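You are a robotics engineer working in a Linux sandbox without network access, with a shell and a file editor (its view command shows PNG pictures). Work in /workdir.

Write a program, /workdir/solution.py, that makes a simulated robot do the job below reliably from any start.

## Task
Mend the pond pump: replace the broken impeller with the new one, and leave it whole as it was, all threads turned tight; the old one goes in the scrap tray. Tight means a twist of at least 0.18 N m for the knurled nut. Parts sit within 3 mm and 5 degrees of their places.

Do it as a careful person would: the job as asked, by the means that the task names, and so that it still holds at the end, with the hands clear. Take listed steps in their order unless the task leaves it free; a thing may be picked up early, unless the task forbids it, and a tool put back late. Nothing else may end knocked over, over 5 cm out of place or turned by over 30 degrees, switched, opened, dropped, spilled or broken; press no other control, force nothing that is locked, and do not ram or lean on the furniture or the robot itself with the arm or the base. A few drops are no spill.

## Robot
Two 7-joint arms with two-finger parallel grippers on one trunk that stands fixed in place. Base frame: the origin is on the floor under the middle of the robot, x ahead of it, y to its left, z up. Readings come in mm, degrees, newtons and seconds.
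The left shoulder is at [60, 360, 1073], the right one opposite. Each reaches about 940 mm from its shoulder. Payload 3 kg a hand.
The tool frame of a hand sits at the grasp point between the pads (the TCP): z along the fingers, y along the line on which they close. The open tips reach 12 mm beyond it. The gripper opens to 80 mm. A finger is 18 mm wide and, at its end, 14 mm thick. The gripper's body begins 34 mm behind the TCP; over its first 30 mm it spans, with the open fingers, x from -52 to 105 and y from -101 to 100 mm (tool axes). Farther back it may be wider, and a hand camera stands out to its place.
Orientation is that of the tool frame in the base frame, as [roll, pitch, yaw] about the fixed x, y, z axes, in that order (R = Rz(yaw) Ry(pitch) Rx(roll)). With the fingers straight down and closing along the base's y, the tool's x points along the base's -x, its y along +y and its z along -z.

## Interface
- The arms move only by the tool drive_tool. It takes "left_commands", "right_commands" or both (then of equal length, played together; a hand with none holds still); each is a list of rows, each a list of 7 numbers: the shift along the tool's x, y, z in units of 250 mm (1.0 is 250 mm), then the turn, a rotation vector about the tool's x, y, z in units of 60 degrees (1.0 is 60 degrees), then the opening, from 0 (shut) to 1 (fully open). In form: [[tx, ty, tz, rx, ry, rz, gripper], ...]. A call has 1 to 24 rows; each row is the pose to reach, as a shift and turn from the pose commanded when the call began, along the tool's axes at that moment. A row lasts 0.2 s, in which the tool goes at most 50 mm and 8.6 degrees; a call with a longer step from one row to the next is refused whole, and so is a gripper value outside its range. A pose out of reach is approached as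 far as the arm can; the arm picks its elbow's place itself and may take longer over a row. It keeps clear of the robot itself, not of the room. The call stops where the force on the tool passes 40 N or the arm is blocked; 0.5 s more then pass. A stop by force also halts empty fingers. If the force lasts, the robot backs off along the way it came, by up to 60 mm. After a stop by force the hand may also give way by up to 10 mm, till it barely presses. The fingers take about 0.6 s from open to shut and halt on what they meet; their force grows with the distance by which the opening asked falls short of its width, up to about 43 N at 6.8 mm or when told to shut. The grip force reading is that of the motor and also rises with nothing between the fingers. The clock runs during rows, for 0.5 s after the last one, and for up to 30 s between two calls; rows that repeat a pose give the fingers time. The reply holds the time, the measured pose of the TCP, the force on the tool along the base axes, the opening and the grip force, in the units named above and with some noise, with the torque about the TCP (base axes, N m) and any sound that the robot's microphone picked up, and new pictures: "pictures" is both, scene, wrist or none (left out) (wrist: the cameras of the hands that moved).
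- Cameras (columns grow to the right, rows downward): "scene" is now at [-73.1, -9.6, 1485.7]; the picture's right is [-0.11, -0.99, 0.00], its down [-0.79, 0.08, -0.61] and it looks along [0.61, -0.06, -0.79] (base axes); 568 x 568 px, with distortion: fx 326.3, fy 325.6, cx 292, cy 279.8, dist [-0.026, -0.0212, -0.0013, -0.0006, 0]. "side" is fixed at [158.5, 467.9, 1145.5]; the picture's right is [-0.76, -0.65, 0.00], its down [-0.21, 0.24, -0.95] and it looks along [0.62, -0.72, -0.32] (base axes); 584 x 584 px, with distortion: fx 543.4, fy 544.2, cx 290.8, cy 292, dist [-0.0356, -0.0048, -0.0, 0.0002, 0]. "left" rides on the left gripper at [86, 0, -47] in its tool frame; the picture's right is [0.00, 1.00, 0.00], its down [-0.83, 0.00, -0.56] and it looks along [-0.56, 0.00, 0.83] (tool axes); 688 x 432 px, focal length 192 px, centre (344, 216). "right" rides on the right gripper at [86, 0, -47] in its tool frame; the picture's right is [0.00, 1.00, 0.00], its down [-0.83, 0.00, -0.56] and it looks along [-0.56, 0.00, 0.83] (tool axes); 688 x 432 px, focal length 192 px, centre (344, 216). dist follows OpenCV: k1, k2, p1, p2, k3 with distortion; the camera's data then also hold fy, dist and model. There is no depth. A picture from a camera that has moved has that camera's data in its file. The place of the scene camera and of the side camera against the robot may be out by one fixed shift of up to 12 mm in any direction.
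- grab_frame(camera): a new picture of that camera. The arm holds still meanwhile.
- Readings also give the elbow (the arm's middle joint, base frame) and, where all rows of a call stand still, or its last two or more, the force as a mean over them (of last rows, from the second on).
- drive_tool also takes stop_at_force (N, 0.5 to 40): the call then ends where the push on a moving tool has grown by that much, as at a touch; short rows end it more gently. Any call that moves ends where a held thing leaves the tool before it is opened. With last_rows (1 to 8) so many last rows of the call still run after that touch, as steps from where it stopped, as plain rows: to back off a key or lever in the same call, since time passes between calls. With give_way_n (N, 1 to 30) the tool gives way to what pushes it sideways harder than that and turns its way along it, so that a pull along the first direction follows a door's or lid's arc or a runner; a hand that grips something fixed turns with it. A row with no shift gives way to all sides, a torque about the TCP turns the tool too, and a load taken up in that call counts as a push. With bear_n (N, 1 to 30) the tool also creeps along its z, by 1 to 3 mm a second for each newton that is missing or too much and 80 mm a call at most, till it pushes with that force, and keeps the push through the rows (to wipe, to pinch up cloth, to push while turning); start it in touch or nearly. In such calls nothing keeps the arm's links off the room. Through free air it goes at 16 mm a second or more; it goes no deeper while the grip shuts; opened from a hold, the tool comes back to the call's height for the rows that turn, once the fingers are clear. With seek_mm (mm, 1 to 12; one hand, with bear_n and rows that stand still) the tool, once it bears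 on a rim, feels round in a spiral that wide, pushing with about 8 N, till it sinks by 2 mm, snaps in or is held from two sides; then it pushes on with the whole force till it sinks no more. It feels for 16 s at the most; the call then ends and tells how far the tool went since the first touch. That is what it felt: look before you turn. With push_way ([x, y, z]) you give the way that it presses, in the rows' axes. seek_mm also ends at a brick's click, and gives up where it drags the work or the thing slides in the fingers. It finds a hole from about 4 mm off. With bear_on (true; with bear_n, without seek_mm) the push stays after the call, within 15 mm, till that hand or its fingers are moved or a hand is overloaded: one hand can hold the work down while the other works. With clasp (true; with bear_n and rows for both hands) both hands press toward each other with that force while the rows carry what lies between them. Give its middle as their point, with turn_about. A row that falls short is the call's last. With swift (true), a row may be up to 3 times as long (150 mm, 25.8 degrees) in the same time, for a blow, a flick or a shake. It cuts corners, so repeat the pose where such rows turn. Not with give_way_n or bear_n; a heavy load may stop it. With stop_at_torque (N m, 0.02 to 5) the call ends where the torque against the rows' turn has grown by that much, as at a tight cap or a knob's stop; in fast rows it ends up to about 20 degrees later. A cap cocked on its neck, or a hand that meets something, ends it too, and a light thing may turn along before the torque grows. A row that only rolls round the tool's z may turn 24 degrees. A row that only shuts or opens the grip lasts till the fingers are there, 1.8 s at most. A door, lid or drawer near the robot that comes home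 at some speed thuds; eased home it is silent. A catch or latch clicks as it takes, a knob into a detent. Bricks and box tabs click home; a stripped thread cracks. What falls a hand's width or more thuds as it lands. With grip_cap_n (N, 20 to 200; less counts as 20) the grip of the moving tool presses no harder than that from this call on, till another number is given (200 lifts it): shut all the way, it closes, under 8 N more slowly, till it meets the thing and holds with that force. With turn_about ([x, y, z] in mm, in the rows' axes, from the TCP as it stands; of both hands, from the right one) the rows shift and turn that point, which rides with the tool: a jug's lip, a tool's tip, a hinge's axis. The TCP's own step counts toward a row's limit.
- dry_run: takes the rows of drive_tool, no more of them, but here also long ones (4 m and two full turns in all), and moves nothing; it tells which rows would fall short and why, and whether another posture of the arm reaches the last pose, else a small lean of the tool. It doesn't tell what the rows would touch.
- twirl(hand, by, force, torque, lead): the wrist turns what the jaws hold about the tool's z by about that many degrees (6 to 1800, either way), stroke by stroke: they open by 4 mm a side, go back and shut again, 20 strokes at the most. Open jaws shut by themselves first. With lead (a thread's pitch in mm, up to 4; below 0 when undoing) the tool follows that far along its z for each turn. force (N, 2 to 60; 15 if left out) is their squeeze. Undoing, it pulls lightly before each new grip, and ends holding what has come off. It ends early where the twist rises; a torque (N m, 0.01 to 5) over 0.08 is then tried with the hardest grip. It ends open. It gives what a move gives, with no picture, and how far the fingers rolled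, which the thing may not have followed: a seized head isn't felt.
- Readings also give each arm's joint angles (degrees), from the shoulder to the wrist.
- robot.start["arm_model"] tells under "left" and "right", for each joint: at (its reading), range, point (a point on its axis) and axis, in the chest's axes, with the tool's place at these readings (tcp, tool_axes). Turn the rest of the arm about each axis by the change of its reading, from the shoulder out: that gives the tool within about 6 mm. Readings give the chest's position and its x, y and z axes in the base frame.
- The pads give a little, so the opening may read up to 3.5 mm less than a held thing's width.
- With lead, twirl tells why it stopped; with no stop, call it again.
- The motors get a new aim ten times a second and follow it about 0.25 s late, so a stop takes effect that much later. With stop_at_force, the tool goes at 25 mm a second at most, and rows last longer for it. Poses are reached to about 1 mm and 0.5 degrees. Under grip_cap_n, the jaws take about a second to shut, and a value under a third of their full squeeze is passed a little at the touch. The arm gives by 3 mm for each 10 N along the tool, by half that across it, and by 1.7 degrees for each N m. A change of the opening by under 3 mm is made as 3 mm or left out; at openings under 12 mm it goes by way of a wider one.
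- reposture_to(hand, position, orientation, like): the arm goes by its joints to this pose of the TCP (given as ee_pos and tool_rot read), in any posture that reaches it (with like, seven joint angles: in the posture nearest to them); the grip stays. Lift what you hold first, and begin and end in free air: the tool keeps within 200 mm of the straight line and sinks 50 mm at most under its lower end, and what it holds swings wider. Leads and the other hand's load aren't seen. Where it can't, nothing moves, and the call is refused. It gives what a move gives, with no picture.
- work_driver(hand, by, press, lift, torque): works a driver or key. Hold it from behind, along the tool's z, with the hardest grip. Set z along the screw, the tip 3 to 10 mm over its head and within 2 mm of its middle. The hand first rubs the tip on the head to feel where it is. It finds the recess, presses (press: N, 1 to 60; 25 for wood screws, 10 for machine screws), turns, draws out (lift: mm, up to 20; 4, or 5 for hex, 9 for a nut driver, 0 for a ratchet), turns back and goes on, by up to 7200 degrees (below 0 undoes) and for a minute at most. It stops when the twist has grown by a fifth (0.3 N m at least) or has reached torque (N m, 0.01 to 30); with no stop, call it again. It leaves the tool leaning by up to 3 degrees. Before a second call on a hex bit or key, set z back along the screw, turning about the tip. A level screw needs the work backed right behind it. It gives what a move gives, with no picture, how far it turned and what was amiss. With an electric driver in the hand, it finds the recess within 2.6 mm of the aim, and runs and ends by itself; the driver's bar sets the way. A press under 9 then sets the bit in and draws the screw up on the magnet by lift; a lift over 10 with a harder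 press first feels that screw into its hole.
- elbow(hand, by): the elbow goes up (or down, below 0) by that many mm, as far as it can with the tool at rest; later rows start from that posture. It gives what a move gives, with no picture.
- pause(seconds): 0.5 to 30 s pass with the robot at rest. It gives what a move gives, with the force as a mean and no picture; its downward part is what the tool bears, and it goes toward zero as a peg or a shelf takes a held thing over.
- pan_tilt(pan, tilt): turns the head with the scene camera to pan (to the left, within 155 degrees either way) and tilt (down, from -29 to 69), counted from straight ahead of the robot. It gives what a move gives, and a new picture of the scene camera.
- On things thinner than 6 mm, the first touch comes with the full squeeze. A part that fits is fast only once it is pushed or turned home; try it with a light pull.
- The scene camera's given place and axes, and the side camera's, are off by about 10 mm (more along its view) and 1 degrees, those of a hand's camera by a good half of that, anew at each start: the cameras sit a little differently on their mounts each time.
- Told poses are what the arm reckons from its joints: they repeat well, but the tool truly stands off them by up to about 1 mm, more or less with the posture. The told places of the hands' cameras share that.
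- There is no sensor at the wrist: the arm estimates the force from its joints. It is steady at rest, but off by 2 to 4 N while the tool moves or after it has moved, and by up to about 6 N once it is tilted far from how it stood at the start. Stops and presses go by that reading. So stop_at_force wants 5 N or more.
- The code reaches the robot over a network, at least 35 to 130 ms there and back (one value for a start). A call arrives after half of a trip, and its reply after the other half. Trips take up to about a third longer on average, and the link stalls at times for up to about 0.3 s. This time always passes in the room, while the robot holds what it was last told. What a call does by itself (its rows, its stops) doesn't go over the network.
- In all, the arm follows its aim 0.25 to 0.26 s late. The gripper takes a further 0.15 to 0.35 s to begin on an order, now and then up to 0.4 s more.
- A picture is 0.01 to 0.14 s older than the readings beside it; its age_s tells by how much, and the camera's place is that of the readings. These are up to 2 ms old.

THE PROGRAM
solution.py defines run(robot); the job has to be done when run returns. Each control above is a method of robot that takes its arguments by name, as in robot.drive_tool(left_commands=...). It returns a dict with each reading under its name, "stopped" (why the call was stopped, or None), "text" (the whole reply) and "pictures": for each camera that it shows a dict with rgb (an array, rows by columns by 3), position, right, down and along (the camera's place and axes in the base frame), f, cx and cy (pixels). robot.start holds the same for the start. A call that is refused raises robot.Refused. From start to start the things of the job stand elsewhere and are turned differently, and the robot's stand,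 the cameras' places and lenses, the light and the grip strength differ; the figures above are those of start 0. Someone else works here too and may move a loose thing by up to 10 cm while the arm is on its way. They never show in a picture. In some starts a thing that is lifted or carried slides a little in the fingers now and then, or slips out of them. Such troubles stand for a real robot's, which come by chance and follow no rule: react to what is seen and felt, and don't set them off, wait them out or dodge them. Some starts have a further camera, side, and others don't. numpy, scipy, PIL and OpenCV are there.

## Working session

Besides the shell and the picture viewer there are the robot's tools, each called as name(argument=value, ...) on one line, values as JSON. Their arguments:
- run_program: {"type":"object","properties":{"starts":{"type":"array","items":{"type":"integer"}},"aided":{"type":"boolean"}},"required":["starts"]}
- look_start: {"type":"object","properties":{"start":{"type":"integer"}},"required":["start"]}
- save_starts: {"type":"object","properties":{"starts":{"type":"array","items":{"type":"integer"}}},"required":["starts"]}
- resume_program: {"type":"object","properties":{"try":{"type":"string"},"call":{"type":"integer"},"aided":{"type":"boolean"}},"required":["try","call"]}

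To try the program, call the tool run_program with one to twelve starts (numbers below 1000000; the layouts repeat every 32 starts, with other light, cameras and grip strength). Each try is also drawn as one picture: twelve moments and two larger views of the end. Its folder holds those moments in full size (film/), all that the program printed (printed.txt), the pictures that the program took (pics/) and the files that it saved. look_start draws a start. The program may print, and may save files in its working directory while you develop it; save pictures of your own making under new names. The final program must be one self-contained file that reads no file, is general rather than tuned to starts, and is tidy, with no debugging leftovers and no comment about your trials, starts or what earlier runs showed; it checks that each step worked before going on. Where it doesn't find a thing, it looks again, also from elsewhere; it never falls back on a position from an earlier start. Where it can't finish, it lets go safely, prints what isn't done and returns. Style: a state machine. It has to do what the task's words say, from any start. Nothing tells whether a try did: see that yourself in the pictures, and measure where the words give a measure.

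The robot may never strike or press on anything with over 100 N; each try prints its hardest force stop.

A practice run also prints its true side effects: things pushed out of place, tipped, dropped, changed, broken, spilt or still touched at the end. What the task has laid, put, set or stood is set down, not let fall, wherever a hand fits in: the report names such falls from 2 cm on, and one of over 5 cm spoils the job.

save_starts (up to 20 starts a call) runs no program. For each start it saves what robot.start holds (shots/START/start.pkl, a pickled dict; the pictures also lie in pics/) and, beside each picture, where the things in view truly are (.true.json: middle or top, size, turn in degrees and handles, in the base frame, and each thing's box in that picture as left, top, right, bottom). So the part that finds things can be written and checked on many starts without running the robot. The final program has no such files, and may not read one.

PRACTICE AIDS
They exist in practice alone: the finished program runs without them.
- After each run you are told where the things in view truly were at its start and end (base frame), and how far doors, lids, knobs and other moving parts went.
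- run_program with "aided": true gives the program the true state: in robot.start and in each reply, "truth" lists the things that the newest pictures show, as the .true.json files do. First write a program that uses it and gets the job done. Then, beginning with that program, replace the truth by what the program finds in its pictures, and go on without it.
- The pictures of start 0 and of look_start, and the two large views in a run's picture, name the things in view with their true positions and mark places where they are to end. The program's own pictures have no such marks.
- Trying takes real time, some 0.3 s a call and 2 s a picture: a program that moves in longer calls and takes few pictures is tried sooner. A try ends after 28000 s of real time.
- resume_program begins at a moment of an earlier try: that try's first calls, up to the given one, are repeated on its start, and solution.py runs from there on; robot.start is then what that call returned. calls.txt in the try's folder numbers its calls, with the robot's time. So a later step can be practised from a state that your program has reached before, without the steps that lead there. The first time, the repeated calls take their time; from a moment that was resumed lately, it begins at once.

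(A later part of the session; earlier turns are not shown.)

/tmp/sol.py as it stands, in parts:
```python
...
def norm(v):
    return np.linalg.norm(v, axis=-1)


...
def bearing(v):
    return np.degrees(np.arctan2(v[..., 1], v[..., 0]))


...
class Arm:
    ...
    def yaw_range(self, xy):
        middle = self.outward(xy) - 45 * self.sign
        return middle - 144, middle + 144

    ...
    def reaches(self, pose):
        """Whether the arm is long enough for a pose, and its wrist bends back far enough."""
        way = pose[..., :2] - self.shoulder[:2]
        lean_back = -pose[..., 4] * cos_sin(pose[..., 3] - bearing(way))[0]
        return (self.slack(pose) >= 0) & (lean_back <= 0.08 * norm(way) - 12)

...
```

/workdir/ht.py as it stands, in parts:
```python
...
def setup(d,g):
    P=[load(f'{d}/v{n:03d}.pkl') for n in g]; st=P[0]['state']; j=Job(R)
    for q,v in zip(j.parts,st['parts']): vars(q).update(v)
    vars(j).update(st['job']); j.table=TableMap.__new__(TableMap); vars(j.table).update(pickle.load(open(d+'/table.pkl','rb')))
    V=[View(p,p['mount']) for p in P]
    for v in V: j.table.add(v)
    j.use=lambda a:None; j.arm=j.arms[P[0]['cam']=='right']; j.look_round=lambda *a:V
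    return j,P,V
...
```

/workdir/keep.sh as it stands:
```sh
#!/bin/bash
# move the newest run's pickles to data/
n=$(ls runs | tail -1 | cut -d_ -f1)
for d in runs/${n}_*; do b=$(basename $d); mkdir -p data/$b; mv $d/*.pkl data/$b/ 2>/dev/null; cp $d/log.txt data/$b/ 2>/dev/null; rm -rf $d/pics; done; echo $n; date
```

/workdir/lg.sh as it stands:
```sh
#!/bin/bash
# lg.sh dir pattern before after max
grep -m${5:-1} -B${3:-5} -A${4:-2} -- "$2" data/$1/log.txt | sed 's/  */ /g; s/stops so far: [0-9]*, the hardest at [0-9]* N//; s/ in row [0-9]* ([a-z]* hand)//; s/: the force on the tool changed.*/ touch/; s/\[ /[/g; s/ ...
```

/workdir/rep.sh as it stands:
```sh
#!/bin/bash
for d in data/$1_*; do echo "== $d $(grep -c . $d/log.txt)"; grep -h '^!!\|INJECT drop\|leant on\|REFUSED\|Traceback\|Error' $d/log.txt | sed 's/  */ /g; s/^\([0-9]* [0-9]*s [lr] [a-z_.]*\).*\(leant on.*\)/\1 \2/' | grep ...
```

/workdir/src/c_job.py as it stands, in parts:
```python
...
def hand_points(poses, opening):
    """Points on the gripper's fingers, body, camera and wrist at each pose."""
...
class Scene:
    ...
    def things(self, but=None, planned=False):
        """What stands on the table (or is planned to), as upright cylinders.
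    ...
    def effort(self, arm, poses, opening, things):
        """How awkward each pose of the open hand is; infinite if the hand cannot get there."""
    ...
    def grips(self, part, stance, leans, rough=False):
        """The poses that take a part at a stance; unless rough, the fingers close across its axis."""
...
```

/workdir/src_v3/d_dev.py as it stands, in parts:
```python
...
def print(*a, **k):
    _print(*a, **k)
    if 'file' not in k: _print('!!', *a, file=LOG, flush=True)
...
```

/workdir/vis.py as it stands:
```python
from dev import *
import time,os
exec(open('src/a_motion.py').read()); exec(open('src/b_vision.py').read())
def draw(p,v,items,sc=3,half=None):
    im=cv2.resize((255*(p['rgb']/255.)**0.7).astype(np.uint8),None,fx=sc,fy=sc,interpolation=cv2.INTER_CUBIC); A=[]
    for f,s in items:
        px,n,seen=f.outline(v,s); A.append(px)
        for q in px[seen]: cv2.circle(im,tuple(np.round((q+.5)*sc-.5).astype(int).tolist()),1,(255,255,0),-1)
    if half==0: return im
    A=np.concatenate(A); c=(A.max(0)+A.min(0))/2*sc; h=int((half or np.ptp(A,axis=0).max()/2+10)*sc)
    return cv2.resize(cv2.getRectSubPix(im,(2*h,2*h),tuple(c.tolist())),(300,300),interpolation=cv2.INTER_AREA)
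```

run_program(starts=[66,72,74,75,76,78,81,82,83,84,86,91], aided=true)

```text
start 66: the program ran to its end; ended at 1291 s after 565 calls; force stops 0; side effects: none; picture: runs/021_start66/film.png
truly, at the start (base frame, mm): pump housing middle [818.0, 125.0, 783.0], turned -138.0 degrees; new impeller middle [657.0, 280.0, 774.0], turned -136.0 degrees; pump cover middle [814.0, 141.0, 826.0], turned -138.0 degrees; knurled nut middle [776.0, 107.0, 824.0], turned -138.0 degrees; knurled nut middle [803.0, 191.0, 824.0], turned -138.0 degrees; strainer cage middle [814.0, 141.0, 840.0], turned -138.0 degrees; scrap tray top [822.0, -138.0, 744.0], turned -86.0 degrees; scrap tray middle [822.0, -138.0, 755.0], turned -86.0 degrees; parts board middle [713.0, 302.0, 753.0], turned -95.0 degrees
truly, at the end (base frame, mm): pump housing middle [816.0, 128.0, 783.0], turned -138.0 degrees; new impeller middle [811.0, 143.0, 796.0], turned -136.0 degrees; pump cover middle [811.0, 143.0, 826.0], turned -137.0 degrees; knurled nut middle [774.0, 109.0, 824.0], turned -138.0 degrees; knurled nut middle [860.0, 128.0, 824.0], turned 132.0 degrees; knurled nut middle [800.0, 193.0, 824.0], turned -175.0 degrees; strainer cage middle [811.0, 144.0, 840.0], turned -138.0 degrees; broken impeller middle [826.0, -141.0, 778.0], turned -138.0 degrees; scrap tray top [822.0, -138.0, 744.0], turned -86.0 degrees
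Trying to take the cover off: the place for the pump cover is not level.
Trying to put the broken impeller in the tray: the broken impeller slipped out of the fingers.
Trying to turn the nuts tight: the knurled nut slipped out of the fingers.
Trying to turn the nuts tight: the knurled nut slipped out of the fingers.
The pump is mended.

start 72: the program ran to its end; ended at 1168 s after 545 calls; force stops 0; side effects: none; picture: runs/021_start72/film.png
truly, at the start (base frame, mm): pump housing middle [753.0, -70.0, 783.0], turned -59.0 degrees; new impeller middle [694.0, 320.0, 774.0], turned -47.0 degrees; pump cover middle [737.0, -72.0, 826.0], turned -59.0 degrees; knurled nut middle [686.0, -73.0, 824.0], turned -59.0 degrees; strainer cage middle [737.0, -72.0, 840.0], turned -59.0 degrees; scrap tray top [802.0, -303.0, 744.0], turned -96.0 degrees; parts board middle [733.0, 239.0, 753.0], turned -105.0 degrees
truly, at the end (base frame, mm): pump housing middle [750.0, -72.0, 783.0], turned -59.0 degrees; new impeller middle [733.0, -74.0, 796.0], turned -47.0 degrees; pump cover middle [733.0, -74.0, 826.0], turned -59.0 degrees; knurled nut middle [682.0, -75.0, 824.0], turned 120.0 degrees; strainer cage middle [733.0, -73.0, 840.0], turned -59.0 degrees; broken impeller middle [806.0, -305.0, 778.0], turned -59.0 degrees; scrap tray top [802.0, -303.0, 744.0], turned -96.0 degrees
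Trying to undo the nuts: the knurled nut slipped out of the fingers.
Trying to seat the cover: the pump cover slipped out of the fingers.
The pump is mended.

start 74: the program ran to its end; ended at 1465 s after 503 calls; force stops 0; side effects: none; picture: runs/021_start74/film.png
truly, at the start (base frame, mm): pump housing middle [697.0, 31.0, 783.0], turned -98.0 degrees; new impeller middle [735.0, 272.0, 774.0], turned -94.0 degrees; pump cover middle [684.0, 40.0, 826.0], turned -98.0 degrees; knurled nut middle [677.0, -10.0, 824.0], turned -98.0 degrees; knurled nut middle [644.0, 72.0, 824.0], turned -98.0 degrees; strainer cage middle [684.0, 40.0, 840.0], turned -98.0 degrees; scrap tray top [759.0, -237.0, 744.0], turned -90.0 degrees; scrap tray middle [759.0, -237.0, 755.0], turned -90.0 degrees; parts board middle [704.0, 209.0, 753.0], turned -89.0 degrees
truly, at the end (base frame, mm): pump housing middle [696.0, 33.0, 783.0], turned -97.0 degrees; new impeller middle [683.0, 41.0, 796.0], turned -37.0 degrees; pump cover middle [682.0, 42.0, 826.0], turned -98.0 degrees; knurled nut middle [629.0, -19.0, 751.0], turned 120.0 degrees; knurled nut middle [730.0, 61.0, 824.0], turned 139.0 degrees; knurled nut middle [642.0, 72.0, 824.0], turned 106.0 degrees; strainer cage middle [762.0, 404.0, 777.0], turned -100.0 degrees; broken impeller middle [762.0, -239.0, 778.0], turned -95.0 degrees; scrap tray top [759.0, -237.0, 744.0], turned -90.0 degrees
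Trying to take the cage off: the strainer cage slipped out of the fingers.
Trying to undo the nuts: the knurled nut slipped out of the fingers.
Trying to put the broken impeller in the tray: the broken impeller slipped out of the fingers.
Trying to seat the new impeller: the new impeller slipped out of the fingers.
Trying to turn the nuts tight: the knurled nut is not where it was.
Trying to turn the nuts tight: the knurled nut slipped out of the fingers.
Trying to turn the nuts tight: the knurled nut is out of reach.
Trying to turn the nuts tight: the knurled nut is out of reach.
Trying to turn the nuts tight: the knurled nut is out of reach.
Trying to turn the nuts tight: the knurled nut is out of reach.
Trying to turn the nuts tight: the knurled nut is out of reach.
Trying to turn the nuts tight: the knurled nut is out of reach.
Not done: turn the nuts tight; slide the pump back to its place; press the cage on

start 75: the program ran to its end; ended at 1278 s after 550 calls; force stops 0; side effects: none; picture: runs/021_start75/film.png
truly, at the start (base frame, mm): pump housing middle [741.0, 152.0, 783.0], turned -97.0 degrees; new impeller middle [643.0, 499.0, 774.0], turned 49.0 degrees; pump cover middle [727.0, 161.0, 826.0], turned -97.0 degrees; knurled nut middle [686.0, 191.0, 824.0], turned -97.0 degrees; strainer cage middle [727.0, 161.0, 840.0], turned -97.0 degrees; scrap tray top [778.0, -61.0, 744.0], turned -87.0 degrees; parts board middle [751.0, 468.0, 753.0], turned -87.0 degrees
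truly, at the end (base frame, mm): pump housing middle [739.0, 153.0, 783.0], turned -98.0 degrees; new impeller middle [725.0, 162.0, 796.0], turned 49.0 degrees; pump cover middle [726.0, 162.0, 826.0], turned -98.0 degrees; knurled nut middle [719.0, 111.0, 824.0], turned -171.0 degrees; knurled nut middle [685.0, 193.0, 824.0], turned -161.0 degrees; strainer cage middle [726.0, 162.0, 840.0], turned -97.0 degrees; broken impeller middle [783.0, -61.0, 778.0], turned -111.0 degrees; scrap tray top [778.0, -61.0, 744.0], turned -87.0 degrees
Trying to undo the nuts: the knurled nut slipped out of the fingers.
Trying to put the broken impeller in the tray: the broken impeller slipped out of the fingers.
Trying to turn the nuts tight: the knurled nut slipped out of the fingers.
The pump is mended.

start 76: the program ran to its end; ended at 1079 s after 522 calls; force stops 0; side effects: none; picture: runs/021_start76/film.png
truly, at the start (base frame, mm): pump housing middle [753.0, -103.0, 783.0], turned -104.0 degrees; new impeller middle [556.0, -71.0, 774.0], turned 60.0 degrees; pump cover middle [741.0, -93.0, 826.0], turned -104.0 degrees; knurled nut middle [729.0, -142.0, 824.0], turned -104.0 degrees; knurled nut middle [790.0, -78.0, 824.0], turned -104.0 degrees; knurled nut middle [704.0, -58.0, 824.0], turned -104.0 degrees; strainer cage middle [741.0, -93.0, 840.0], turned -104.0 degrees; scrap tray top [712.0, -401.0, 744.0], turned -100.0 degrees; scrap tray middle [712.0, -401.0, 755.0], turned -100.0 degrees; parts board middle [801.0, 121.0, 753.0], turned -100.0 degrees
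truly, at the end (base frame, mm): pump housing middle [749.0, -104.0, 783.0], turned -103.0 degrees; new impeller middle [737.0, -94.0, 796.0], turned 61.0 degrees; pump cover middle [738.0, -94.0, 826.0], turned -103.0 degrees; knurled nut middle [786.0, -79.0, 824.0], turned 123.0 degrees; knurled nut middle [700.0, -59.0, 824.0], turned 62.0 degrees; strainer cage middle [737.0, -94.0, 840.0], turned -104.0 degrees; broken impeller middle [715.0, -403.0, 778.0], turned -104.0 degrees; scrap tray top [712.0, -401.0, 744.0], turned -100.0 degrees
Trying to undo the nuts: the knurled nut slipped out of the fingers.
Trying to put the broken impeller in the tray: the broken impeller slipped out of the fingers.
Trying to seat the new impeller: the new impeller slipped out of the fingers.
The pump is mended.

start 78: the program ran to its end; ended at 1165 s after 536 calls; force stops 0; side effects: none; picture: runs/021_start78/film.png
truly, at the start (base frame, mm): pump housing middle [749.0, 79.0, 783.0], turned -110.0 degrees; new impeller middle [762.0, 409.0, 774.0], turned 128.0 degrees; pump cover middle [738.0, 91.0, 826.0], turned -110.0 degrees; knurled nut middle [706.0, 130.0, 824.0], turned -110.0 degrees; strainer cage middle [738.0, 91.0, 840.0], turned -110.0 degrees; scrap tray top [849.0, -157.0, 744.0], turned -91.0 degrees; parts board middle [863.0, 373.0, 753.0], turned -91.0 degrees; scrap tray middle [849.0, -157.0, 755.0], turned -91.0 degrees
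truly, at the end (base frame, mm): pump housing middle [749.0, 80.0, 783.0], turned -111.0 degrees; new impeller middle [738.0, 92.0, 796.0], turned 125.0 degrees; pump cover middle [738.0, 92.0, 826.0], turned -111.0 degrees; knurled nut middle [719.0, 45.0, 824.0], turned -28.0 degrees; knurled nut middle [706.0, 132.0, 824.0], turned 107.0 degrees; strainer cage middle [738.0, 92.0, 840.0], turned -110.0 degrees; broken impeller middle [836.0, -126.0, 765.0], turned -94.0 degrees; scrap tray top [850.0, -157.0, 744.0], turned -92.0 degrees
Trying to undo the nuts: the knurled nut slipped out of the fingers.
Trying to put the broken impeller in the tray: the broken impeller slipped out of the fingers.
Trying to seat the new impeller: the new impeller slipped out of the fingers.
The pump is mended.

start 81: the program ran to its end; ended at 1379 s after 597 calls; force stops 0; side effects: none; picture: runs/021_start81/film.png
truly, at the start (base frame, mm): pump housing middle [805.0, 81.0, 783.0], turned -84.0 degrees; new impeller middle [687.0, 324.0, 774.0], turned -143.0 degrees; pump cover middle [790.0, 87.0, 826.0], turned -84.0 degrees; knurled nut middle [795.0, 36.0, 824.0], turned -84.0 degrees; knurled nut middle [830.0, 117.0, 824.0], turned -84.0 degrees; knurled nut middle [743.0, 107.0, 824.0], turned -84.0 degrees; strainer cage middle [789.0, 87.0, 840.0], turned -84.0 degrees; scrap tray top [820.0, -185.0, 744.0], turned -89.0 degrees; scrap tray middle [820.0, -185.0, 755.0], turned -89.0 degrees
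truly, at the end (base frame, mm): pump housing middle [800.0, 84.0, 783.0], turned -83.0 degrees; new impeller middle [785.0, 89.0, 796.0], turned -148.0 degrees; pump cover middle [786.0, 89.0, 826.0], turned -84.0 degrees; knurled nut middle [826.0, 119.0, 824.0], turned 131.0 degrees; knurled nut middle [738.0, 109.0, 824.0], turned 176.0 degrees; strainer cage middle [785.0, 89.0, 840.0], turned -73.0 degrees; broken impeller middle [824.0, -186.0, 778.0], turned -85.0 degrees; scrap tray top [820.0, -185.0, 744.0], turned -89.0 degrees
Trying to put the broken impeller in the tray: the broken impeller slipped out of the fingers.
Trying to turn the nuts tight: the knurled nut slipped out of the fingers.
Trying to turn the nuts tight: the knurled nut slipped out of the fingers.
Trying to press the cage on: the strainer cage slipped out of the fingers.
Trying to press the cage on: the strainer cage slipped out of the fingers.
The pump is mended.

start 82: the program ran to its end; ended at 1765 s after 390 calls; force stops 0; side effects: none; picture: runs/021_start82/film.png
truly, at the start (base frame, mm): pump housing middle [778.0, 31.0, 783.0], turned -74.0 degrees; new impeller middle [714.0, 220.0, 774.0], turned 118.0 degrees; pump cover middle [763.0, 34.0, 826.0], turned -74.0 degrees; knurled nut middle [798.0, 70.0, 824.0], turned -74.0 degrees; knurled nut middle [713.0, 46.0, 824.0], turned -74.0 degrees; strainer cage middle [762.0, 34.0, 840.0], turned -74.0 degrees; scrap tray top [763.0, -221.0, 744.0], turned -100.0 degrees; parts board middle [776.0, 224.0, 753.0], turned -76.0 degrees; scrap tray middle [763.0, -221.0, 755.0], turned -100.0 degrees
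truly, at the end (base frame, mm): pump housing middle [725.0, 54.0, 783.0], turned -80.0 degrees; new impeller middle [710.0, 58.0, 796.0], turned 88.0 degrees; pump cover middle [710.0, 59.0, 826.0], turned -81.0 degrees; knurled nut middle [666.0, 276.0, 748.0], turned -127.0 degrees; knurled nut middle [712.0, 140.0, 751.0], turned -56.0 degrees; knurled nut middle [586.0, -60.0, 748.0], turned -74.0 degrees; strainer cage middle [770.0, 516.0, 777.0], turned -74.0 degrees; broken impeller middle [744.0, -197.0, 778.0], turned -80.0 degrees; scrap tray top [763.0, -221.0, 744.0], turned -100.0 degrees
Trying to put the broken impeller in the tray: the broken impeller slipped out of the fingers.
Trying to seat the new impeller: the new impeller slipped out of the fingers.
Trying to turn the nuts tight: the knurled nut slipped out of the fingers.
Trying to turn the nuts tight: the knurled nut is out of reach.
Trying to turn the nuts tight: the knurled nut is out of reach.
Trying to turn the nuts tight: the knurled nut is out of reach.
Trying to turn the nuts tight: the knurled nut is out of reach.
Trying to turn the nuts tight: the knurled nut is out of reach.
Trying to turn the nuts tight: the knurled nut is out of reach.
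Trying to turn the nuts tight: the knurled nut is out of reach.
Not done: turn the nuts tight; slide the pump back to its place; press the cage on

start 83: the program ran to its end; ended at 1327 s after 575 calls; force stops 0; side effects: none; picture: runs/021_start83/film.png
truly, at the start (base frame, mm): pump housing middle [775.0, 31.0, 783.0], turned -140.0 degrees; new impeller middle [745.0, 252.0, 774.0], turned -117.0 degrees; pump cover middle [771.0, 46.0, 826.0], turned -140.0 degrees; knurled nut middle [732.0, 13.0, 824.0], turned -140.0 degrees; knurled nut middle [762.0, 97.0, 824.0], turned -140.0 degrees; strainer cage middle [771.0, 46.0, 840.0], turned -140.0 degrees; scrap tray top [841.0, -180.0, 744.0], turned -96.0 degrees; parts board middle [893.0, 348.0, 753.0], turned -96.0 degrees; scrap tray middle [841.0, -180.0, 755.0], turned -96.0 degrees
truly, at the end (base frame, mm): pump housing middle [772.0, 32.0, 783.0], turned -140.0 degrees; new impeller middle [768.0, 48.0, 796.0], turned -117.0 degrees; pump cover middle [768.0, 47.0, 826.0], turned -140.0 degrees; knurled nut middle [729.0, 15.0, 824.0], turned -146.0 degrees; knurled nut middle [759.0, 98.0, 824.0], turned 142.0 degrees; strainer cage middle [768.0, 47.0, 840.0], turned -140.0 degrees; broken impeller middle [844.0, -183.0, 765.0], turned 123.0 degrees; scrap tray top [841.0, -180.0, 744.0], turned -96.0 degrees
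Trying to undo the nuts: the knurled nut slipped out of the fingers.
Trying to put the broken impeller in the tray: the broken impeller slipped out of the fingers.
Trying to put the broken impeller in the tray: the broken impeller slipped out of the fingers.
Trying to turn the nuts tight: the knurled nut is not where it was.
Trying to turn the nuts tight: the knurled nut slipped out of the fingers.
The pump is mended.

start 84: the program ran to its end; ended at 2819 s after 560 calls; force stops 1, the hardest at 40 N; side effects: pond scrap was pushed out of place; pond scrap is still touched; picture: runs/021_start84/film.png
truly, at the start (base frame, mm): pump housing middle [791.0, 48.0, 783.0], turned -158.0 degrees; new impeller middle [836.0, 355.0, 774.0], turned 127.0 degrees; pump cover middle [792.0, 64.0, 826.0], turned -158.0 degrees; knurled nut middle [745.0, 44.0, 824.0], turned -158.0 degrees; knurled nut middle [799.0, 114.0, 824.0], turned -158.0 degrees; strainer cage middle [792.0, 64.0, 840.0], turned -158.0 degrees; scrap tray top [799.0, -260.0, 744.0], turned -89.0 degrees; scrap tray middle [799.0, -260.0, 755.0], turned -89.0 degrees; parts board middle [786.0, 270.0, 753.0], turned -89.0 degrees
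truly, at the end (base frame, mm): pump housing middle [721.0, 77.0, 783.0], turned -157.0 degrees; new impeller middle [836.0, 355.0, 774.0], turned 127.0 degrees; pump cover middle [674.0, 292.0, 756.0], turned -157.0 degrees; knurled nut middle [624.0, 16.0, 748.0], turned -149.0 degrees; knurled nut middle [763.0, 371.0, 748.0], turned 174.0 degrees; knurled nut middle [595.0, 203.0, 748.0], turned 155.0 degrees; strainer cage middle [674.0, 467.0, 777.0], turned -158.0 degrees; broken impeller middle [342.0, -343.0, 1043.0], turned -61.0 degrees; scrap tray top [382.0, -343.0, 1033.0], turned 179.0 degrees; scrap tray middle [379.0, -343.0, 1043.0], turned 179.0 degrees
Trying to undo the nuts: the knurled nut slipped out of the fingers.
Trying to put the broken impeller in the tray: the broken impeller is not where it was.
Trying to put the broken impeller in the tray: the broken impeller slipped out of the fingers.
Trying to put the broken impeller in the tray: the tray is not to be seen.
Trying to put the broken impeller in the tray: the broken impeller is not to be found.
Trying to put the broken impeller in the tray: the broken impeller is not to be found.
Trying to put the broken impeller in the tray: the broken impeller is not to be found.
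Trying to put the broken impeller in the tray: the broken impeller is not to be found.
Trying to put the broken impeller in the tray: the broken impeller is not to be found.
Not done: put the broken impeller in the tray; seat the new impeller; seat the cover; turn the nuts tight; slide the pump back to its place; press the cage on

start 86: the program ran to its end; ended at 1187 s after 555 calls; force stops 0; side effects: none; picture: runs/021_start86/film.png
truly, at the start (base frame, mm): pump housing middle [809.0, -64.0, 783.0], turned -124.0 degrees; new impeller middle [902.0, 203.0, 786.0], turned 58.0 degrees; pump cover middle [800.0, -50.0, 826.0], turned -124.0 degrees; knurled nut middle [772.0, -92.0, 824.0], turned -124.0 degrees; knurled nut middle [778.0, -4.0, 824.0], turned -124.0 degrees; strainer cage middle [800.0, -50.0, 840.0], turned -124.0 degrees; scrap tray top [814.0, -280.0, 744.0], turned -94.0 degrees; scrap tray middle [814.0, -280.0, 755.0], turned -94.0 degrees; parts board middle [883.0, 241.0, 753.0], turned -109.0 degrees
truly, at the end (base frame, mm): pump housing middle [808.0, -65.0, 783.0], turned -118.0 degrees; new impeller middle [798.0, -51.0, 796.0], turned 57.0 degrees; pump cover middle [798.0, -51.0, 826.0], turned -118.0 degrees; knurled nut middle [771.0, -8.0, 824.0], turned -160.0 degrees; strainer cage middle [798.0, -52.0, 840.0], turned -124.0 degrees; broken impeller middle [816.0, -281.0, 778.0], turned -118.0 degrees; scrap tray top [814.0, -280.0, 744.0], turned -94.0 degrees
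Trying to take the cage off: the strainer cage slipped out of the fingers.
Trying to seat the new impeller: the new impeller slipped out of the fingers.
Trying to turn the nuts tight: the knurled nut slipped out of the fingers.
The pump is mended.

start 91: the program ran to its end; ended at 1202 s after 539 calls; force stops 0; side effects: none; picture: runs/021_start91/film.png
truly, at the start (base frame, mm): pump housing middle [721.0, -25.0, 783.0], turned -67.0 degrees; new impeller middle [694.0, 178.0, 774.0], turned -45.0 degrees; pump cover middle [704.0, -24.0, 826.0], turned -67.0 degrees; knurled nut middle [735.0, 17.0, 824.0], turned -67.0 degrees; knurled nut middle [654.0, -18.0, 824.0], turned -67.0 degrees; strainer cage middle [704.0, -24.0, 840.0], turned -67.0 degrees; scrap tray top [773.0, -315.0, 744.0], turned -94.0 degrees; parts board middle [815.0, 214.0, 753.0], turned -94.0 degrees
truly, at the end (base frame, mm): pump housing middle [720.0, -25.0, 783.0], turned -68.0 degrees; new impeller middle [704.0, -24.0, 796.0], turned -45.0 degrees; pump cover middle [705.0, -24.0, 826.0], turned -68.0 degrees; knurled nut middle [735.0, 17.0, 824.0], turned -160.0 degrees; strainer cage middle [704.0, -24.0, 840.0], turned -65.0 degrees; broken impeller middle [776.0, -318.0, 778.0], turned -67.0 degrees; scrap tray top [773.0, -315.0, 744.0], turned -94.0 degrees
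Trying to take the cage off: the strainer cage slipped out of the fingers.
Trying to undo the nuts: the knurled nut slipped out of the fingers.
Trying to seat the cover: the pump cover slipped out of the fingers.
The pump is mended.
```

```bash
cd /workdir && ./keep.sh; cat src/[a-c]_*.py > solution.py; ./rep.sh 021
```

```text
021
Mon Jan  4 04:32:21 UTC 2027
== data/021_start66 913
  1 !! Trying to take the cover off: the place for the pump cover is not level.
  1 INJECT drop broken impeller [747.3 161.9 900.3 -48.6 -0.1]
  1 INJECT drop knurled nut [695.8 316.1 798.8 -70.1 -0.2]
  1 INJECT drop knurled nut [668.8 107.3 849.1 -10.5 -0. ]
  1 !! The pump is mended.
== data/021_start72 854
  1 INJECT drop knurled nut [ 719.4 -219.2 823. -17.2 0. ]
  1 INJECT drop pump cover [ 656.6 -204.9 844.3 31.3 -0.2]
  1 !! The pump is mended.
== data/021_start74 944
  1 INJECT drop knurled nut [657.7 194.2 816.9 -8.2 0. ]
  1 INJECT drop broken impeller [ 710.9 -183.9 845.8 6.9 -0.1]
  1 INJECT drop new impeller [ 718.8 203.5 846.2 -135.1 0.1]
  1 !! Trying to turn the nuts tight: the knurled nut is not where it was.
  6 !! Trying to turn the nuts tight: the knurled nut is out of reach.
  1 !! Not done: turn the nuts tight; slide the pump back to its place; press the cage on
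== data/021_start75 899
  1 INJECT drop knurled nut [728.4 299.2 822.8 -66.2 -0.3]
  1 INJECT drop broken impeller [726. 160.2 900.7 -66.6 0.1]
  1 INJECT drop knurled nut [629.3 195.5 855.5 -47.8 -0.1]
  1 !! The pump is mended.
== data/021_start76 812
  1 INJECT drop knurled nut [642. 52.7 771.8 -29.3 0.2]
  1 INJECT drop broken impeller [723.4 -98.9 900.7 -14.4 0.1]
  1 INJECT drop new impeller [580.2 -74.9 868. 165.2 0.1]
  1 !! The pump is mended.
== data/021_start78 842
  1 INJECT drop knurled nut [737.9 156.6 865.3 -17. -0.1]
  1 INJECT drop broken impeller [ 811.8 -135.5 846.6 9.4 -12. ]
  1 INJECT drop new impeller [ 750.7 261.1 846.6 -135.1 0.1]
  1 !! The pump is mended.
== data/021_start81 971
  1 INJECT drop broken impeller [ 636.8 28.4 876.4 -113.4 0.1]
  1 INJECT drop knurled nut [ 731.7 282.8 794.1 -139.5 -0. ]
  1 INJECT drop strainer cage [ 808.4 354.7 854. -120.1 0. ]
  1 !! The pump is mended.
== data/021_start82 843
  1 INJECT drop broken impeller [ 748.9 -204.4 846.1 9.4 -0.1]
  1 INJECT drop new impeller [ 711.4 127.1 883.4 -134.9 -0.1]
  1 INJECT drop knurled nut [705.3 136.1 848.4 2.1 0. ]
  7 !! Trying to turn the nuts tight: the knurled nut is out of reach.
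  1 !! Not done: turn the nuts tight; slide the pump back to its place; press the cage on
== data/021_start83 943
  1 INJECT drop knurled nut [654.2 -53.7 823.1 8.9 0.2]
  1 INJECT drop broken impeller [708.6 48.6 901.9 -51.2 -0.3]
  1 INJECT drop broken impeller [ 679.2 -70.1 869.3 -150.3 -0.1]
  1 !! Trying to turn the nuts tight: the knurled nut is not where it was.
  1 !! The pump is mended.
== data/021_start84 1552
  1 INJECT drop knurled nut [626.7 17.8 839.1 7.4 -0. ]
  1 !! Trying to put the broken impeller in the tray: the broken impeller is not where it was.
  1 INJECT drop broken impeller [ 777.5 -145.1 796.1 78.3 -12.2]
  1 !! Trying to put the broken impeller in the tray: the tray is not to be seen.
  5 !! Trying to put the broken impeller in the tray: the broken impeller is not to be found.
  1 !! Not done: put the broken impeller in the tray; seat the new impeller; seat the cover; turn the nuts tight; slide the pump back to its place; press the cage on
243 583s r old_out.put.let_go.jaws._play STOP 1 40
== data/021_start86 866
  1 INJECT drop strainer cage [ 794.3 -144.6 925.6 15.2 -8.2]
  1 INJECT drop new impeller [783.4 133.7 815.5 -15. -28.1]
  1 INJECT drop knurled nut [ 723.2 -286.9 798.7 -12.9 -0.1]
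  1 !! The pump is mended.
== data/021_start91 854
  1 INJECT drop strainer cage [ 702.6 -141.8 923.7 -15.1 0. ]
  1 INJECT drop knurled nut [ 708.2 -140.9 831.8 75.7 -0.4]
  1 INJECT drop pump cover [ 673.5 -106.4 865.1 23.2 -0.1]
  1 !! The pump is mended.
```

```bash
cd /workdir && W=200 ./lg.sh 021_start74 "out of reach" 6 0; echo; W=200 ./lg.sh 021_start82 "out of reach" 6 0; echo; W=220 ./lg.sh 021_start66 "not level" 6 6; echo; W=240 ./lg.sh 021_start84 "INJECT drop broken" 14 48
```

```text
 = find glinting 0.94[634.6 -16.5 745.1 194.1 47.] 0.93[634.4 -16.2 745.1 196.9 47.] 0.93[634.8 -17.7 745.1 188.9 47.]
 = find glinting 0.41[620.7 17.1 752.5 189.5 90.] 0.34[608.3 -7.6 752.5 10.7 90.] 0.31[619.1 27.8 752.5 185.5 90.]
 = find glinting 0.46[681.2 -4.1 815.1 260.2 47.] 0.46[679.6 -4.3 815.1 271.4 47.] 0.45[669.4 -22.7 822.5 239.8 90.]
 = hunt glinting 0.64[634.6 -17.1 745.3 193.6 46.4] 0.64[634.5 -16.9 745.3 194.9 46.7] 0.64[634.5 -17 745.3 194.1 46.3]
 = examine knurled nut True table [634.6 -17.1 745.1 -166.4 46.4]
 = locate knurled nut table [634.6 -17.1 745.1 -166.4 46.4]
!! Trying to turn the nuts tight: the knurled nut is out of reach.

 = find glinting 0.70[742.8 166.4 810 0 0.] 0.68[748.2 180.1 815.1 252.1 47.] 0.66[744.6 174.1 815.1 252.1 47.]
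 = find glinting 0.71[706.2 135.3 745.1 47.3 47.] 0.60[726.8 142.3 745.1 169.1 47.] 0.59[725.7 145.4 745.1 186.8 47.]
 = find glinting 0.79[706.2 135.3 745.1 48.5 47.] 0.79[706.7 134.9 745.1 51.2 47.] 0.70[711.2 156.1 745.1 282.3 47.]
 = hunt glinting 0.61[706.7 134.8 745 50.6 47.3] 0.61[706.7 134.8 744.9 50.5 47.1] 0.61[706.7 134.9 744.9 50.1 47.]
 = examine knurled nut True table [706.7 134.8 745.1 50.6 47.3]
 = locate knurled nut table [706.7 134.8 745.1 50.6 47.3]
!! Trying to turn the nuts tight: the knurled nut is out of reach.

177 387s l cover_off.pick.lift.rise [747.4 161.7 855.5 -48.7 -0.1] F [-1.1 1.1 -2.7] T -0.01 g 29.9
178 390s l cover_off.put.bring_over.travel [778.3 395.2 807.3 -48.7 -0.1] F [-0.9 1.9 -1.7] T -0.21 g 29.9
179 392s l cover_off.put.bring_over.travel.creep [779.1 395.5 777.5 -48.7 -0.1] F [0.1 0.6 -0.7] T -0.05 g 29.9
180 393s l cover_off.put.bring_over.travel [779 395.5 777.5 -48.7 -0.1] F [0.1 0.7 -0.8] T -0.04 g 29.9
181 394s l cover_off.put.feel_down.rise [779.8 395.5 776.2 -48.9 -0.5] F [0.3 -1.4 -0.6] T -0.2 g 29.9 stopped touch
182 396s l cover_off.put.feel_down.rise [778.6 394.9 776.3 -48.7 -0.4] F [-0.3 1.8 1.9] T -0.19 g 29.9 stopped touch
!! Trying to take the cover off: the place for the pump cover is not level.
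 = free_spot pump cover [802 484 740 0 0.]
183 398s l free_hand.put.bring_over.travel [802.6 484 776.3 -48.7 -0.4] F [0.4 -1.1 -1.4] T 0.07 g 29.9
184 400s l free_hand.put.feel_down.rise [803.7 483.7 764.7 -48.6 -0.1] F [-0.5 -0.1 -1.3] T -0.11 g 29.9 stopped touch
185 401s l free_hand.put.let_go.jaws [803.1 484 764.6 -48.6 -0.1] F [-0.7 -0.2 -0.7] T -0.2 g 43.9
186 402s l free_hand.put.let_go [802.6 483.5 796.5 -48.6 -0.1] F [-0.6 0.5 -0.8] T -0.28 g 43.9
===== cover_off after call 186

 = look_at_tray [800 -260.]
 = plan_move broken impeller cost 844 grip [758.3 -55.2 754.6 77.8 -12.] leave [800 -260 758.6 77.8 -12.] stance [831.7 -258.5 753.3 -177.2 69.2]
217 517s r old_out.pick.reach_round.look.travel [756.8 -64 805.4 77.5 -12.2] F [1.8 -0.1 -1.2] T 0.14 g 80.1
218 518s r old_out.pick.reach_round.look.travel.creep [757 -64.1 799.3 77.5 -12.2] F [3.1 0.7 -1.5] T 0.09 g 80.1
219 519s r old_out.pick.reach_round.look.travel [757 -64.3 799.2 77.5 -12.2] F [3.1 1 -1.7] T 0.08 g 80.1
 pic 45 
 = find brown 0.54[790.2 -52.1 749.3 183.3 69.2] 0.54[790.2 -51.8 749.3 183.6 69.2] 0.32[788.5 -61.2 749.3 152.3 69.2]
 = sight broken impeller table [790.2 -52.1 749.3 183.3 69.2]
 = plan_move broken impeller cost 841 grip [758.5 -54 754.6 78.3 -12.] leave [800 -260 758.6 78.3 -12.] stance [831.7 -258.2 753.3 183.3 69.2]
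220 521s r old_out.pick.reach_round [757.6 -60.1 785.7 78.1 -12.1] F [0.3 1.1 0.] T 0.22 g 80.1
221 523s r old_out.pick.reach_round.creep [758.9 -53.1 754.4 78 -12.1] F [2.6 1.4 -0.9] T 0.27 g 80.1
222 525s r old_out.pick.shut_on.jaws [758.9 -53.3 754.5 78.3 -12.1] F [1.2 1.2 -0.9] T 0.18 g 54.6
223 527s r old_out.put.bring_over.travel [773 -122.3 764.5 78.4 -12.1] F [1 -1.1 -2.9] T 0.07 g 54.6
224 528s r old_out.put.bring_over.travel [777.5 -145.1 796.1 78.3 -12.2] F [2.2 -1 -3.] T 0.0 g 64.5
INJECT drop broken impeller [777.5 -145.1 796.1 78.3 -12.2]
!! Trying to put the broken impeller in the tray: the broken impeller slipped out of the fingers.
225 529s r free_hand.jaws [777.5 -145 796.1 78.3 -12.2] F [2.1 -1 -3.] T 0.0 g 72.5
226 531s r free_hand [775.8 -151.6 829.9 78.3 -12.2] F [1.1 0.2 -1.9] T 0.04 g 72.5
227 532s r tidy_up.locate.scan.look_round.look.travel [777 -145.2 915.2 66.7 0.1] F [1.2 0.2 -1.2] T 0.09 g 79.6
 pic 46 broken impeller [779, -167, 761] y133 t70
228 535s r tidy_up.locate.scan.look_round.look.travel [777.2 -144.9 915 -33.1 -0.] F [1.7 -0.9 -2.8] T -0.05 g 79.6
 pic 47 
 = find brown 0.66[802.7 -146.6 749.6 218.4 70.] 0.47[862.5 -134.6 854.2 12.5 125.] 0.44[774.1 -190.1 784.2 60.1 125.]
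 = find brown 0.70[802.9 -145.6 749.6 218.9 70.] 0.46[720.9 8.3 854.2 297 125.] 0.44[740.3 39 784.2 298.1 125.]
 = hunt brown 0.69[803.1 -146 748.9 218.6 70.7] 0.69[803.1 -146.1 748.9 218.6 70.6] 0.66[803.4 -146.4 746.8 217.9 68.1]
229 545s r tidy_up.locate.examine.scan.look_round.look.travel [762.3 -178.3 848.8 -60.6 -0.2] F [1.2 1.7 -0.5] T 0.14 g 79.6 cpu 8.4
 pic 48 
230 548s r tidy_up.locate.examine.scan.look_round.look.travel [762.4 -178.2 849.1 59.6 0.2] F [3.5 -0.2 -2.9] T 0.07 g 79.6
 pic 49 
231 550s r tidy_up.locate.examine.scan.look_round.look.travel [762.5 -178.5 848.8 179.5 0.2] F [0.5 1.3 -2.2] T 0.02 g 79.6
 pic 50 
 = find brown 0.67[803.7 -146.9 749.6 218.3 70.]
 = find brown 0.69[803.9 -146.2 749.6 218.6 70.] 0.53[763.1 -172.9 784.2 46 125.] 0.49[770.1 -192.4 784.2 43.9 125.]
 = find brown 0.73[802.4 -146.4 749.6 218.9 70.] 0.45[785.9 -233.1 784.2 118.5 125.]
 = hunt brown 0.70[803.4 -146.7 750.5 218.4 70.6] 0.70[803.5 -146.7 750.6 218.3 70.9] 0.70[803.4 -146.6 750.5 218.4 70.8]
 = examine broken impeller True table [803.4 -146.7 750.1 -141.6 70.6]
 = locate broken impeller table [803.4 -146.7 750.1 -141.6 70.6]
===== old_out after call 231
232 563s r old_out.look_at_tray.look_round.look.travel [799.8 -259.7 929.5 7.5 0.1] F [0.7 0.3 -2.5] T 0.04 g 79.6 cpu 9.4
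 pic 51 
 = look_at_tray [800 -258.]
 = plan_move broken impeller cost 852 grip [778.3 -166.6 753 98.4 0.] leave [800 -258 757 98.4 0.] stance [825.1 -238.1 754.1 -141.6 70.6]
233 566s r old_out.pick.reach_round.look.travel [777.8 -166.8 806.7 98.5 -0.1] F [2.5 0.7 -0.6] T 0.07 g 79.6
234 567s r old_out.pick.reach_round.look.travel.creep [778.4 -166.9 798 98.4 -0.1] F [1.2 1.1 -0.5] T 0.32 g 79.6
235 568s r old_out.pick.reach_round.look.travel [778.4 -167 798.3 98.4 -0.1] F [1.2 1.1 -0.5] T 0.32 g 79.6
 pic 52 
 = find brown 0.51[803.2 -145.3 750.1 218.8 70.6]
 = sight broken impeller table [803.2 -145.3 750.1 218.8 70.6]
 = plan_move broken impeller cost 845 grip [778.2 -165.4 753 98.8 0.] leave [800 -258 757 98.8 0.] stance [825 -237.9 754.1 218.8 70.6]
236 570s r old_out.pick.reach_round [778.1 -164.7 784.6 98.9 -0.1] F [3.5 0.3 -2.2] T -0.09 g 79.6
237 572s r old_out.pick.reach_round.creep [778.2 -165.2 753.5 98.9 -0.1] F [2.5 0 -1.3] T 0.11 g 79.6
238 574s r old_out.pick.shut_on.jaws [778.1 -165.3 753.3 98.9 -0.1] F [2.2 0 -1.2] T 0.12 g 55.4
239 576s r old_out.put.bring_over.travel [799.7 -257.7 795.3 98.9 -0.1] F [2.8 -0.4 -1.6] T 0.01 g 55.4
240 578s r old_out.put.bring_over.travel.creep [799.6 -257.8 769.4 98.9 -0.1] F [1.7 1.6 -1.] T 0.26 g 55.4
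241 579s r old_out.put.bring_over.travel [799.6 -257.9 769.4 98.9 -0.1] F [1.6 1.6 -1.] T 0.25 g 55.4
242 581s r old_out.put.feel_down.rise [800.7 -257.7 757.4 98.9 -0.1] F [1.9 1.1 -0.4] T 0.14 g 55.4 stopped touch
243 583s r old_out.put.let_go.jaws [802.5 -257.6 764.6 98.8 0.] F [2.1 1.1 -0.2] T -0.07 g 77.0  stopped: the force on the tool passed its limit at 40 N (the readings are from after the stop); the commande
244 584s r old_out.put.let_go [802.9 -257.8 795.4 98.8 0.1] F [1.3 1.1 -4.7] T 0.07 g 77.0 
245 587s r old_out.look_at_tray.look_round.look.travel [798.7 -258.1 928.7 8 -0.4] F [2.3 0.5 -3.9] T -0.01 g 77.0 
 pic 53 broken impeller [784, -275, 929] y44 t71; scrap tray [797, -258, 919] y-178 t1
246 589s r old_out.look_at_tray.look_round.look.travel [798.3 -258.4 1039 8 -0.4] F [0.9 0.9 -4.] T 0.07 g 77.0 
 pic 54 broken impeller [783, -275, 1039] y44 t71; scrap tray [797, -259, 1029] y-178 t1
!! Trying to put the broken impeller in the tray: the tray is not to be seen.
```

```bash
cd /workdir && W=200 ./lg.sh 021_start84 "is not where it was" 42 0 | grep -v '= find'; echo; grep 'pic \|free_spot\|sight' data/021_start66/log.txt | awk '/pic 4[0-9]/{exit} NF>2' | sed 's/  */ /g' | cut -c1-220
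```

```text
 = plan_move broken impeller cost 36 grip [722.7 93.4 826 -67.6 0.] leave [666 -60 804 -67.6 0.] stance [666 -60 740 -37.6 0.]
189 436s l old_out.pick.reach_round.look.travel [722.9 93 871.7 -67.6 -0.] F [-0.8 1.4 -0.3] T -0.07 g 34.1
 pic 31 pump cover [674, 292, 756] y-157 t0
 = sight broken impeller pump [722.6 93.3 762 -37.6 0.]
 = plan_move broken impeller cost 36 grip [722.6 93.3 826 -67.6 0.] leave [666 -60 804 -67.6 0.] stance [666 -60 740 -37.6 0.]
190 437s l old_out.pick.reach_round [722.4 93.3 858.5 -67.6 -0.1] F [-0.6 0 0.5] T -0.04 g 34.1
191 439s l old_out.pick.reach_round.creep [722.9 93.1 827.1 -67.6 -0.1] F [0.7 0.3 0.1] T 0.03 g 34.1
192 440s l old_out.pick.shut_on.jaws [722.9 93.1 826.8 -67.6 -0.1] F [0.9 0.3 0.] T 0.05 g 13.0
193 442s l old_out.pick.lift.rise [722.3 93.6 846.3 -67.6 -0.1] F [0.5 0.5 -1.9] T -0.07 g 13.0
194 443s l old_out.pick.lift.rise [722.4 93.2 874.3 -67.6 -0.1] F [-0.9 0.3 -2.1] T -0.09 g 13.0
195 446s l old_out.put.bring_over.travel [666.1 -61 817.3 -67.6 -0.1] F [-0.9 1.2 -0.4] T -0.02 g 13.0
196 448s l old_out.put.feel_down.rise [666.4 -61.2 804.6 -67.6 -0.1] F [0.1 2.5 1.1] T 0.04 g 13.0 stopped touch
197 450s l old_out.put.let_go.jaws [666.4 -61.2 804.6 -67.6 -0.1] F [0.1 2.5 1.] T 0.05 g 34.1
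198 451s l old_out.put.let_go [666.3 -60.2 836.6 -67.6 -0.1] F [0.3 2.7 -1.9] T 0.02 g 34.1
===== old_out after call 198
199 454s l old_out.use.rest.travel [594.6 165.6 988.9 -20 -0.] F [1 0.2 -0.7] T -0.07 g 34.1
200 456s l old_out.use.rest.unwind [379.6 343.2 1059.7 -3 -0.3] F [0.5 1.3 0.4] T -0.1 g 34.1 q [3.2 -41.9 -0.3 158.3 0 63.3 0.]
201 459s r old_out.use.unwind [595.9 -164.9 989.6 19.9 0.2] F [2.9 1.3 -0.6] T 0.09 g 80.1 q [18.7 9.1 1.3 119.6 -0.4 51.6 0.5]
202 461s r old_out.use.calibrate.look_round.look.travel [664.4 126.3 983.6 38.6 -0.1] F [1.9 0.1 0.1] T -0.08 g 80.1
 pic 32 broken impeller [666, -61, 774] y-157 t0
203 463s r old_out.use.calibrate.look_round.look.travel [731.9 27.9 982.1 30.1 -0.1] F [0.6 -0.4 -2.6] T 0.02 g 80.1
 pic 33 
204 466s r old_out.use.calibrate.look_round.look.travel [699.2 77.8 932.4 -40.5 -0.1] F [1.2 0.9 -0.5] T 0.13 g 80.1
 pic 34 
205 468s r old_out.use.calibrate.look_round.look.travel [699.4 77.7 932.2 79.4 -0.2] F [2.3 -1 -1.1] T -0.06 g 80.1
 pic 35 
206 470s r old_out.use.calibrate.look_round.look.travel [699.7 77.7 932.4 199.3 0.1] F [0.8 1.5 -1.1] T -0.04 g 80.1
 pic 36 
 = calibrate [-5.41, -3.33, -2.32, -0.52, -0.37, 1.04] [721.4 93.7]
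207 476s r old_out.look_at_tray.look_round.look.travel [800.2 -262.3 929.9 7.7 -0.2] F [0.3 -0.1 -1.2] T -0.05 g 80.1
 pic 37 
 = look_at_tray [800 -260.]
 = plan_move broken impeller cost 0 grip [666 -60 804 7.4 0.] leave [800 -260 808 7.4 0.] stance [800 -260 744 -37.6 0.]
208 479s r old_out.pick.reach_round.look.travel [666.6 -59.3 848.7 7.6 -0.3] F [1.3 0.2 -1.9] T 0.09 g 34.3
 pic 38 broken impeller [758, -56, 761] y-133 t70
!! Trying to put the broken impeller in the tray: the broken impeller is not where it was.

 pic 1 pump housing [818, 125, 783] y-138 t0; new impeller [657, 280, 774] y-136 t0; pump cover [814, 141, 826] y-138 t0; knurled nut [776, 107, 824] y-138 t0; knurled nut [803, 191, 824] y-138 t0; strainer cage [814, 14
 pic 3 parts board [713, 302, 753] y-95 t0; leaflet [1075, 217, 873] y-84 t0
 = free_spot pump cover [778. 396. 740. 0. 0.]
 = free_spot broken impeller [698. 4. 740. 0. 0.]
 = free_spot knurled nut [658. 380. 740. 0. 0.]
 = free_spot knurled nut [626. 44. 740. 0. 0.]
 = free_spot knurled nut [594. 236. 740. 0. 0.]
 = free_spot strainer cage [658. 524. 740. 0. 0.]
 = free_spot strainer cage [658. 524. 740. 0. 0.]
 = sight strainer cage pump [813.8 140.7 802. 0. 0. ]
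 pic 16 pump housing [817, 125, 783] y-138 t0; pump cover [813, 141, 826] y-138 t0; knurled nut [775, 107, 824] y-138 t0; knurled nut [861, 125, 824] y-138 t0; knurled nut [802, 191, 824] y-138 t0; strainer cage [658, 52
 = sight pump cover pump [812.5 140.7 810. -18. 0. ]
 pic 18 pump housing [752, 146, 783] y-138 t0; pump cover [748, 161, 826] y-138 t0; knurled nut [709, 128, 824] y-138 t0; knurled nut [796, 145, 824] y-138 t0; knurled nut [737, 211, 824] y-138 t0; broken impeller [748, 
 = free_spot knurled nut [658. 380. 740. 0. 0.]
 = sight knurled nut pump [795.3 146.3 816. -18.4 0. ]
 pic 21 pump housing [753, 146, 783] y-138 t0; pump cover [748, 162, 826] y-138 t0; knurled nut [710, 128, 824] y-138 t0; knurled nut [659, 381, 748] y149 t0; knurled nut [737, 212, 824] y-138 t0
 = free_spot knurled nut [626. 44. 740. 0. 0.]
 = sight knurled nut pump [736.3 212.4 816. -18.2 0. ]
 pic 23 pump housing [752, 147, 783] y-138 t0; knurled nut [627, 44, 748] y-138 t0
 = free_spot knurled nut [594. 236. 740. 0. 0.]
 = sight knurled nut pump [708.4 128.4 816. -18.6 0. ]
 = free_spot pump cover [778. 396. 740. 0. 0.]
 pic 25 pump cover [747, 162, 826] y-138 t0; knurled nut [594, 235, 748] y-147 t0; broken impeller [747, 162, 796] y-138 t0
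 = sight pump cover pump [747.5 161.7 810. -18.6 0. ]
 = free_spot pump cover [802. 484. 740. 0. 0.]
 = free_spot broken impeller [698. 4. 740. 0. 0.]
 pic 26 pump cover [803, 484, 756] y-138 t0
 = sight broken impeller pump [747.3 162.4 762. -18.6 0. ]
```

```bash
cd /workdir && cat > /tmp/v.py <<'EOF'
import sys; sys.path.insert(0,'.')
from ht import *
import glob
for d,st in (('data/021_start74',[634.6,-17.1,745.1,-166.4,46.4]),('data/021_start82',[706.7,134.8,745.1,50.6,47.3])):
    n=len(glob.glob(d+'/v*.pkl'))
    j,P,V=setup(d,[n-2,n-1,n])
    part=[q for q in j.parts if q.where=='lost'][0]; part.where='table'; part.stance=np.array(st)
    print(j.pump,part.xy,norm(part.xy-j.pump),bearing(part.xy-j.pump)); j.fitter=j.arms[P[0]['state']['fitter']]
    for arm in j.arms:
      for rough in (0,1):
        G=j.grips(part,part.stance,np.arange(-48,61,4),rough); op=part.shape.span if rough else part.shape.opening
        th=j.things(part); e=j.effort(arm,G,op,th)
        pts=hand_points(G,op); beside=norm(pts[...,None,:2]-th[:,:2])-th[:,2]; gaps=(np.maximum(beside,2*(pts[...,None,2]-th[:,3])).min(1)[:,th[:,4]>0]).min(1)
        lo,hi=arm.yaw_range(G[:,:2]); ok=arm.reaches(G)&(G[:,3]>lo)&(G[:,3]<hi)
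        k=np.where(ok,gaps,-99).argmax()
        print(arm.side,rough,e.min(),G[e.argmin()],'best gap',gaps[k],G[k], 'any',gaps.max(),G[gaps.argmax()])
EOF
python3 /tmp/v.py
```

```text
[681.8  41.7] [626.2 -19.1] 82.45704388817536 -132.44133048948444
left 0 inf [ 623.6  -19.8  755.7 -346.4  -48. ] best gap -11.33552379542774 [ 625.4  -19.3  755.4 -166.4   20. ] any -11.33552379542774 [ 625.4  -19.3  755.4 -166.4   20. ]
left 1 inf [ 628.6  -18.5  755.7 -346.4  -48. ] best gap -2.0503481210656958 [ 628.6  -18.5  755.7 -136.4   24. ] any -2.0503481210656958 [ 628.6  -18.5  755.7 -136.4   24. ]
right 0 inf [ 623.6  -19.8  755.7 -346.4  -48. ] best gap -11.335523795427832 [625.4 -19.3 755.4 193.6  20. ] any -11.33552379542774 [ 625.4  -19.3  755.4 -166.4   20. ]
right 1 inf [ 628.6  -18.5  755.7 -346.4  -48. ] best gap -2.5208018066327895 [628.6 -18.5 755.9  43.6 -28. ] any -2.0503481210656958 [ 628.6  -18.5  755.7 -136.4   24. ]
[709.2  58.4] [712.3 141.6] 83.22102257451593 87.89676983121602
left 0 inf [ 710.6  139.5  755.7 -309.4  -48. ] best gap -12.08733767545121 [ 712.8  142.2  755.3 -129.4  -20. ] any -12.087337675451117 [ 712.8  142.2  755.3 -309.4   20. ]
left 1 inf [ 710.7  139.6  755.7 -354.4  -48. ] best gap -2.3867240148924793 [710.7 139.6 755.8 -84.4 -28. ] any -1.8328173763858047 [ 710.7  139.6  755.6 -264.4   24. ]
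right 0 inf [ 710.6  139.5  755.7 -309.4  -48. ] best gap -34.81348248873664 [712.  141.2 755.   50.6 -16. ] any -12.087337675451117 [ 712.8  142.2  755.3 -309.4   20. ]
right 1 inf [ 710.7  139.6  755.7 -354.4  -48. ] best gap -34.455986269304304 [710.7 139.6 754.7 170.6  60. ] any -1.8328173763858047 [ 710.7  139.6  755.6 -264.4   24. ]
```

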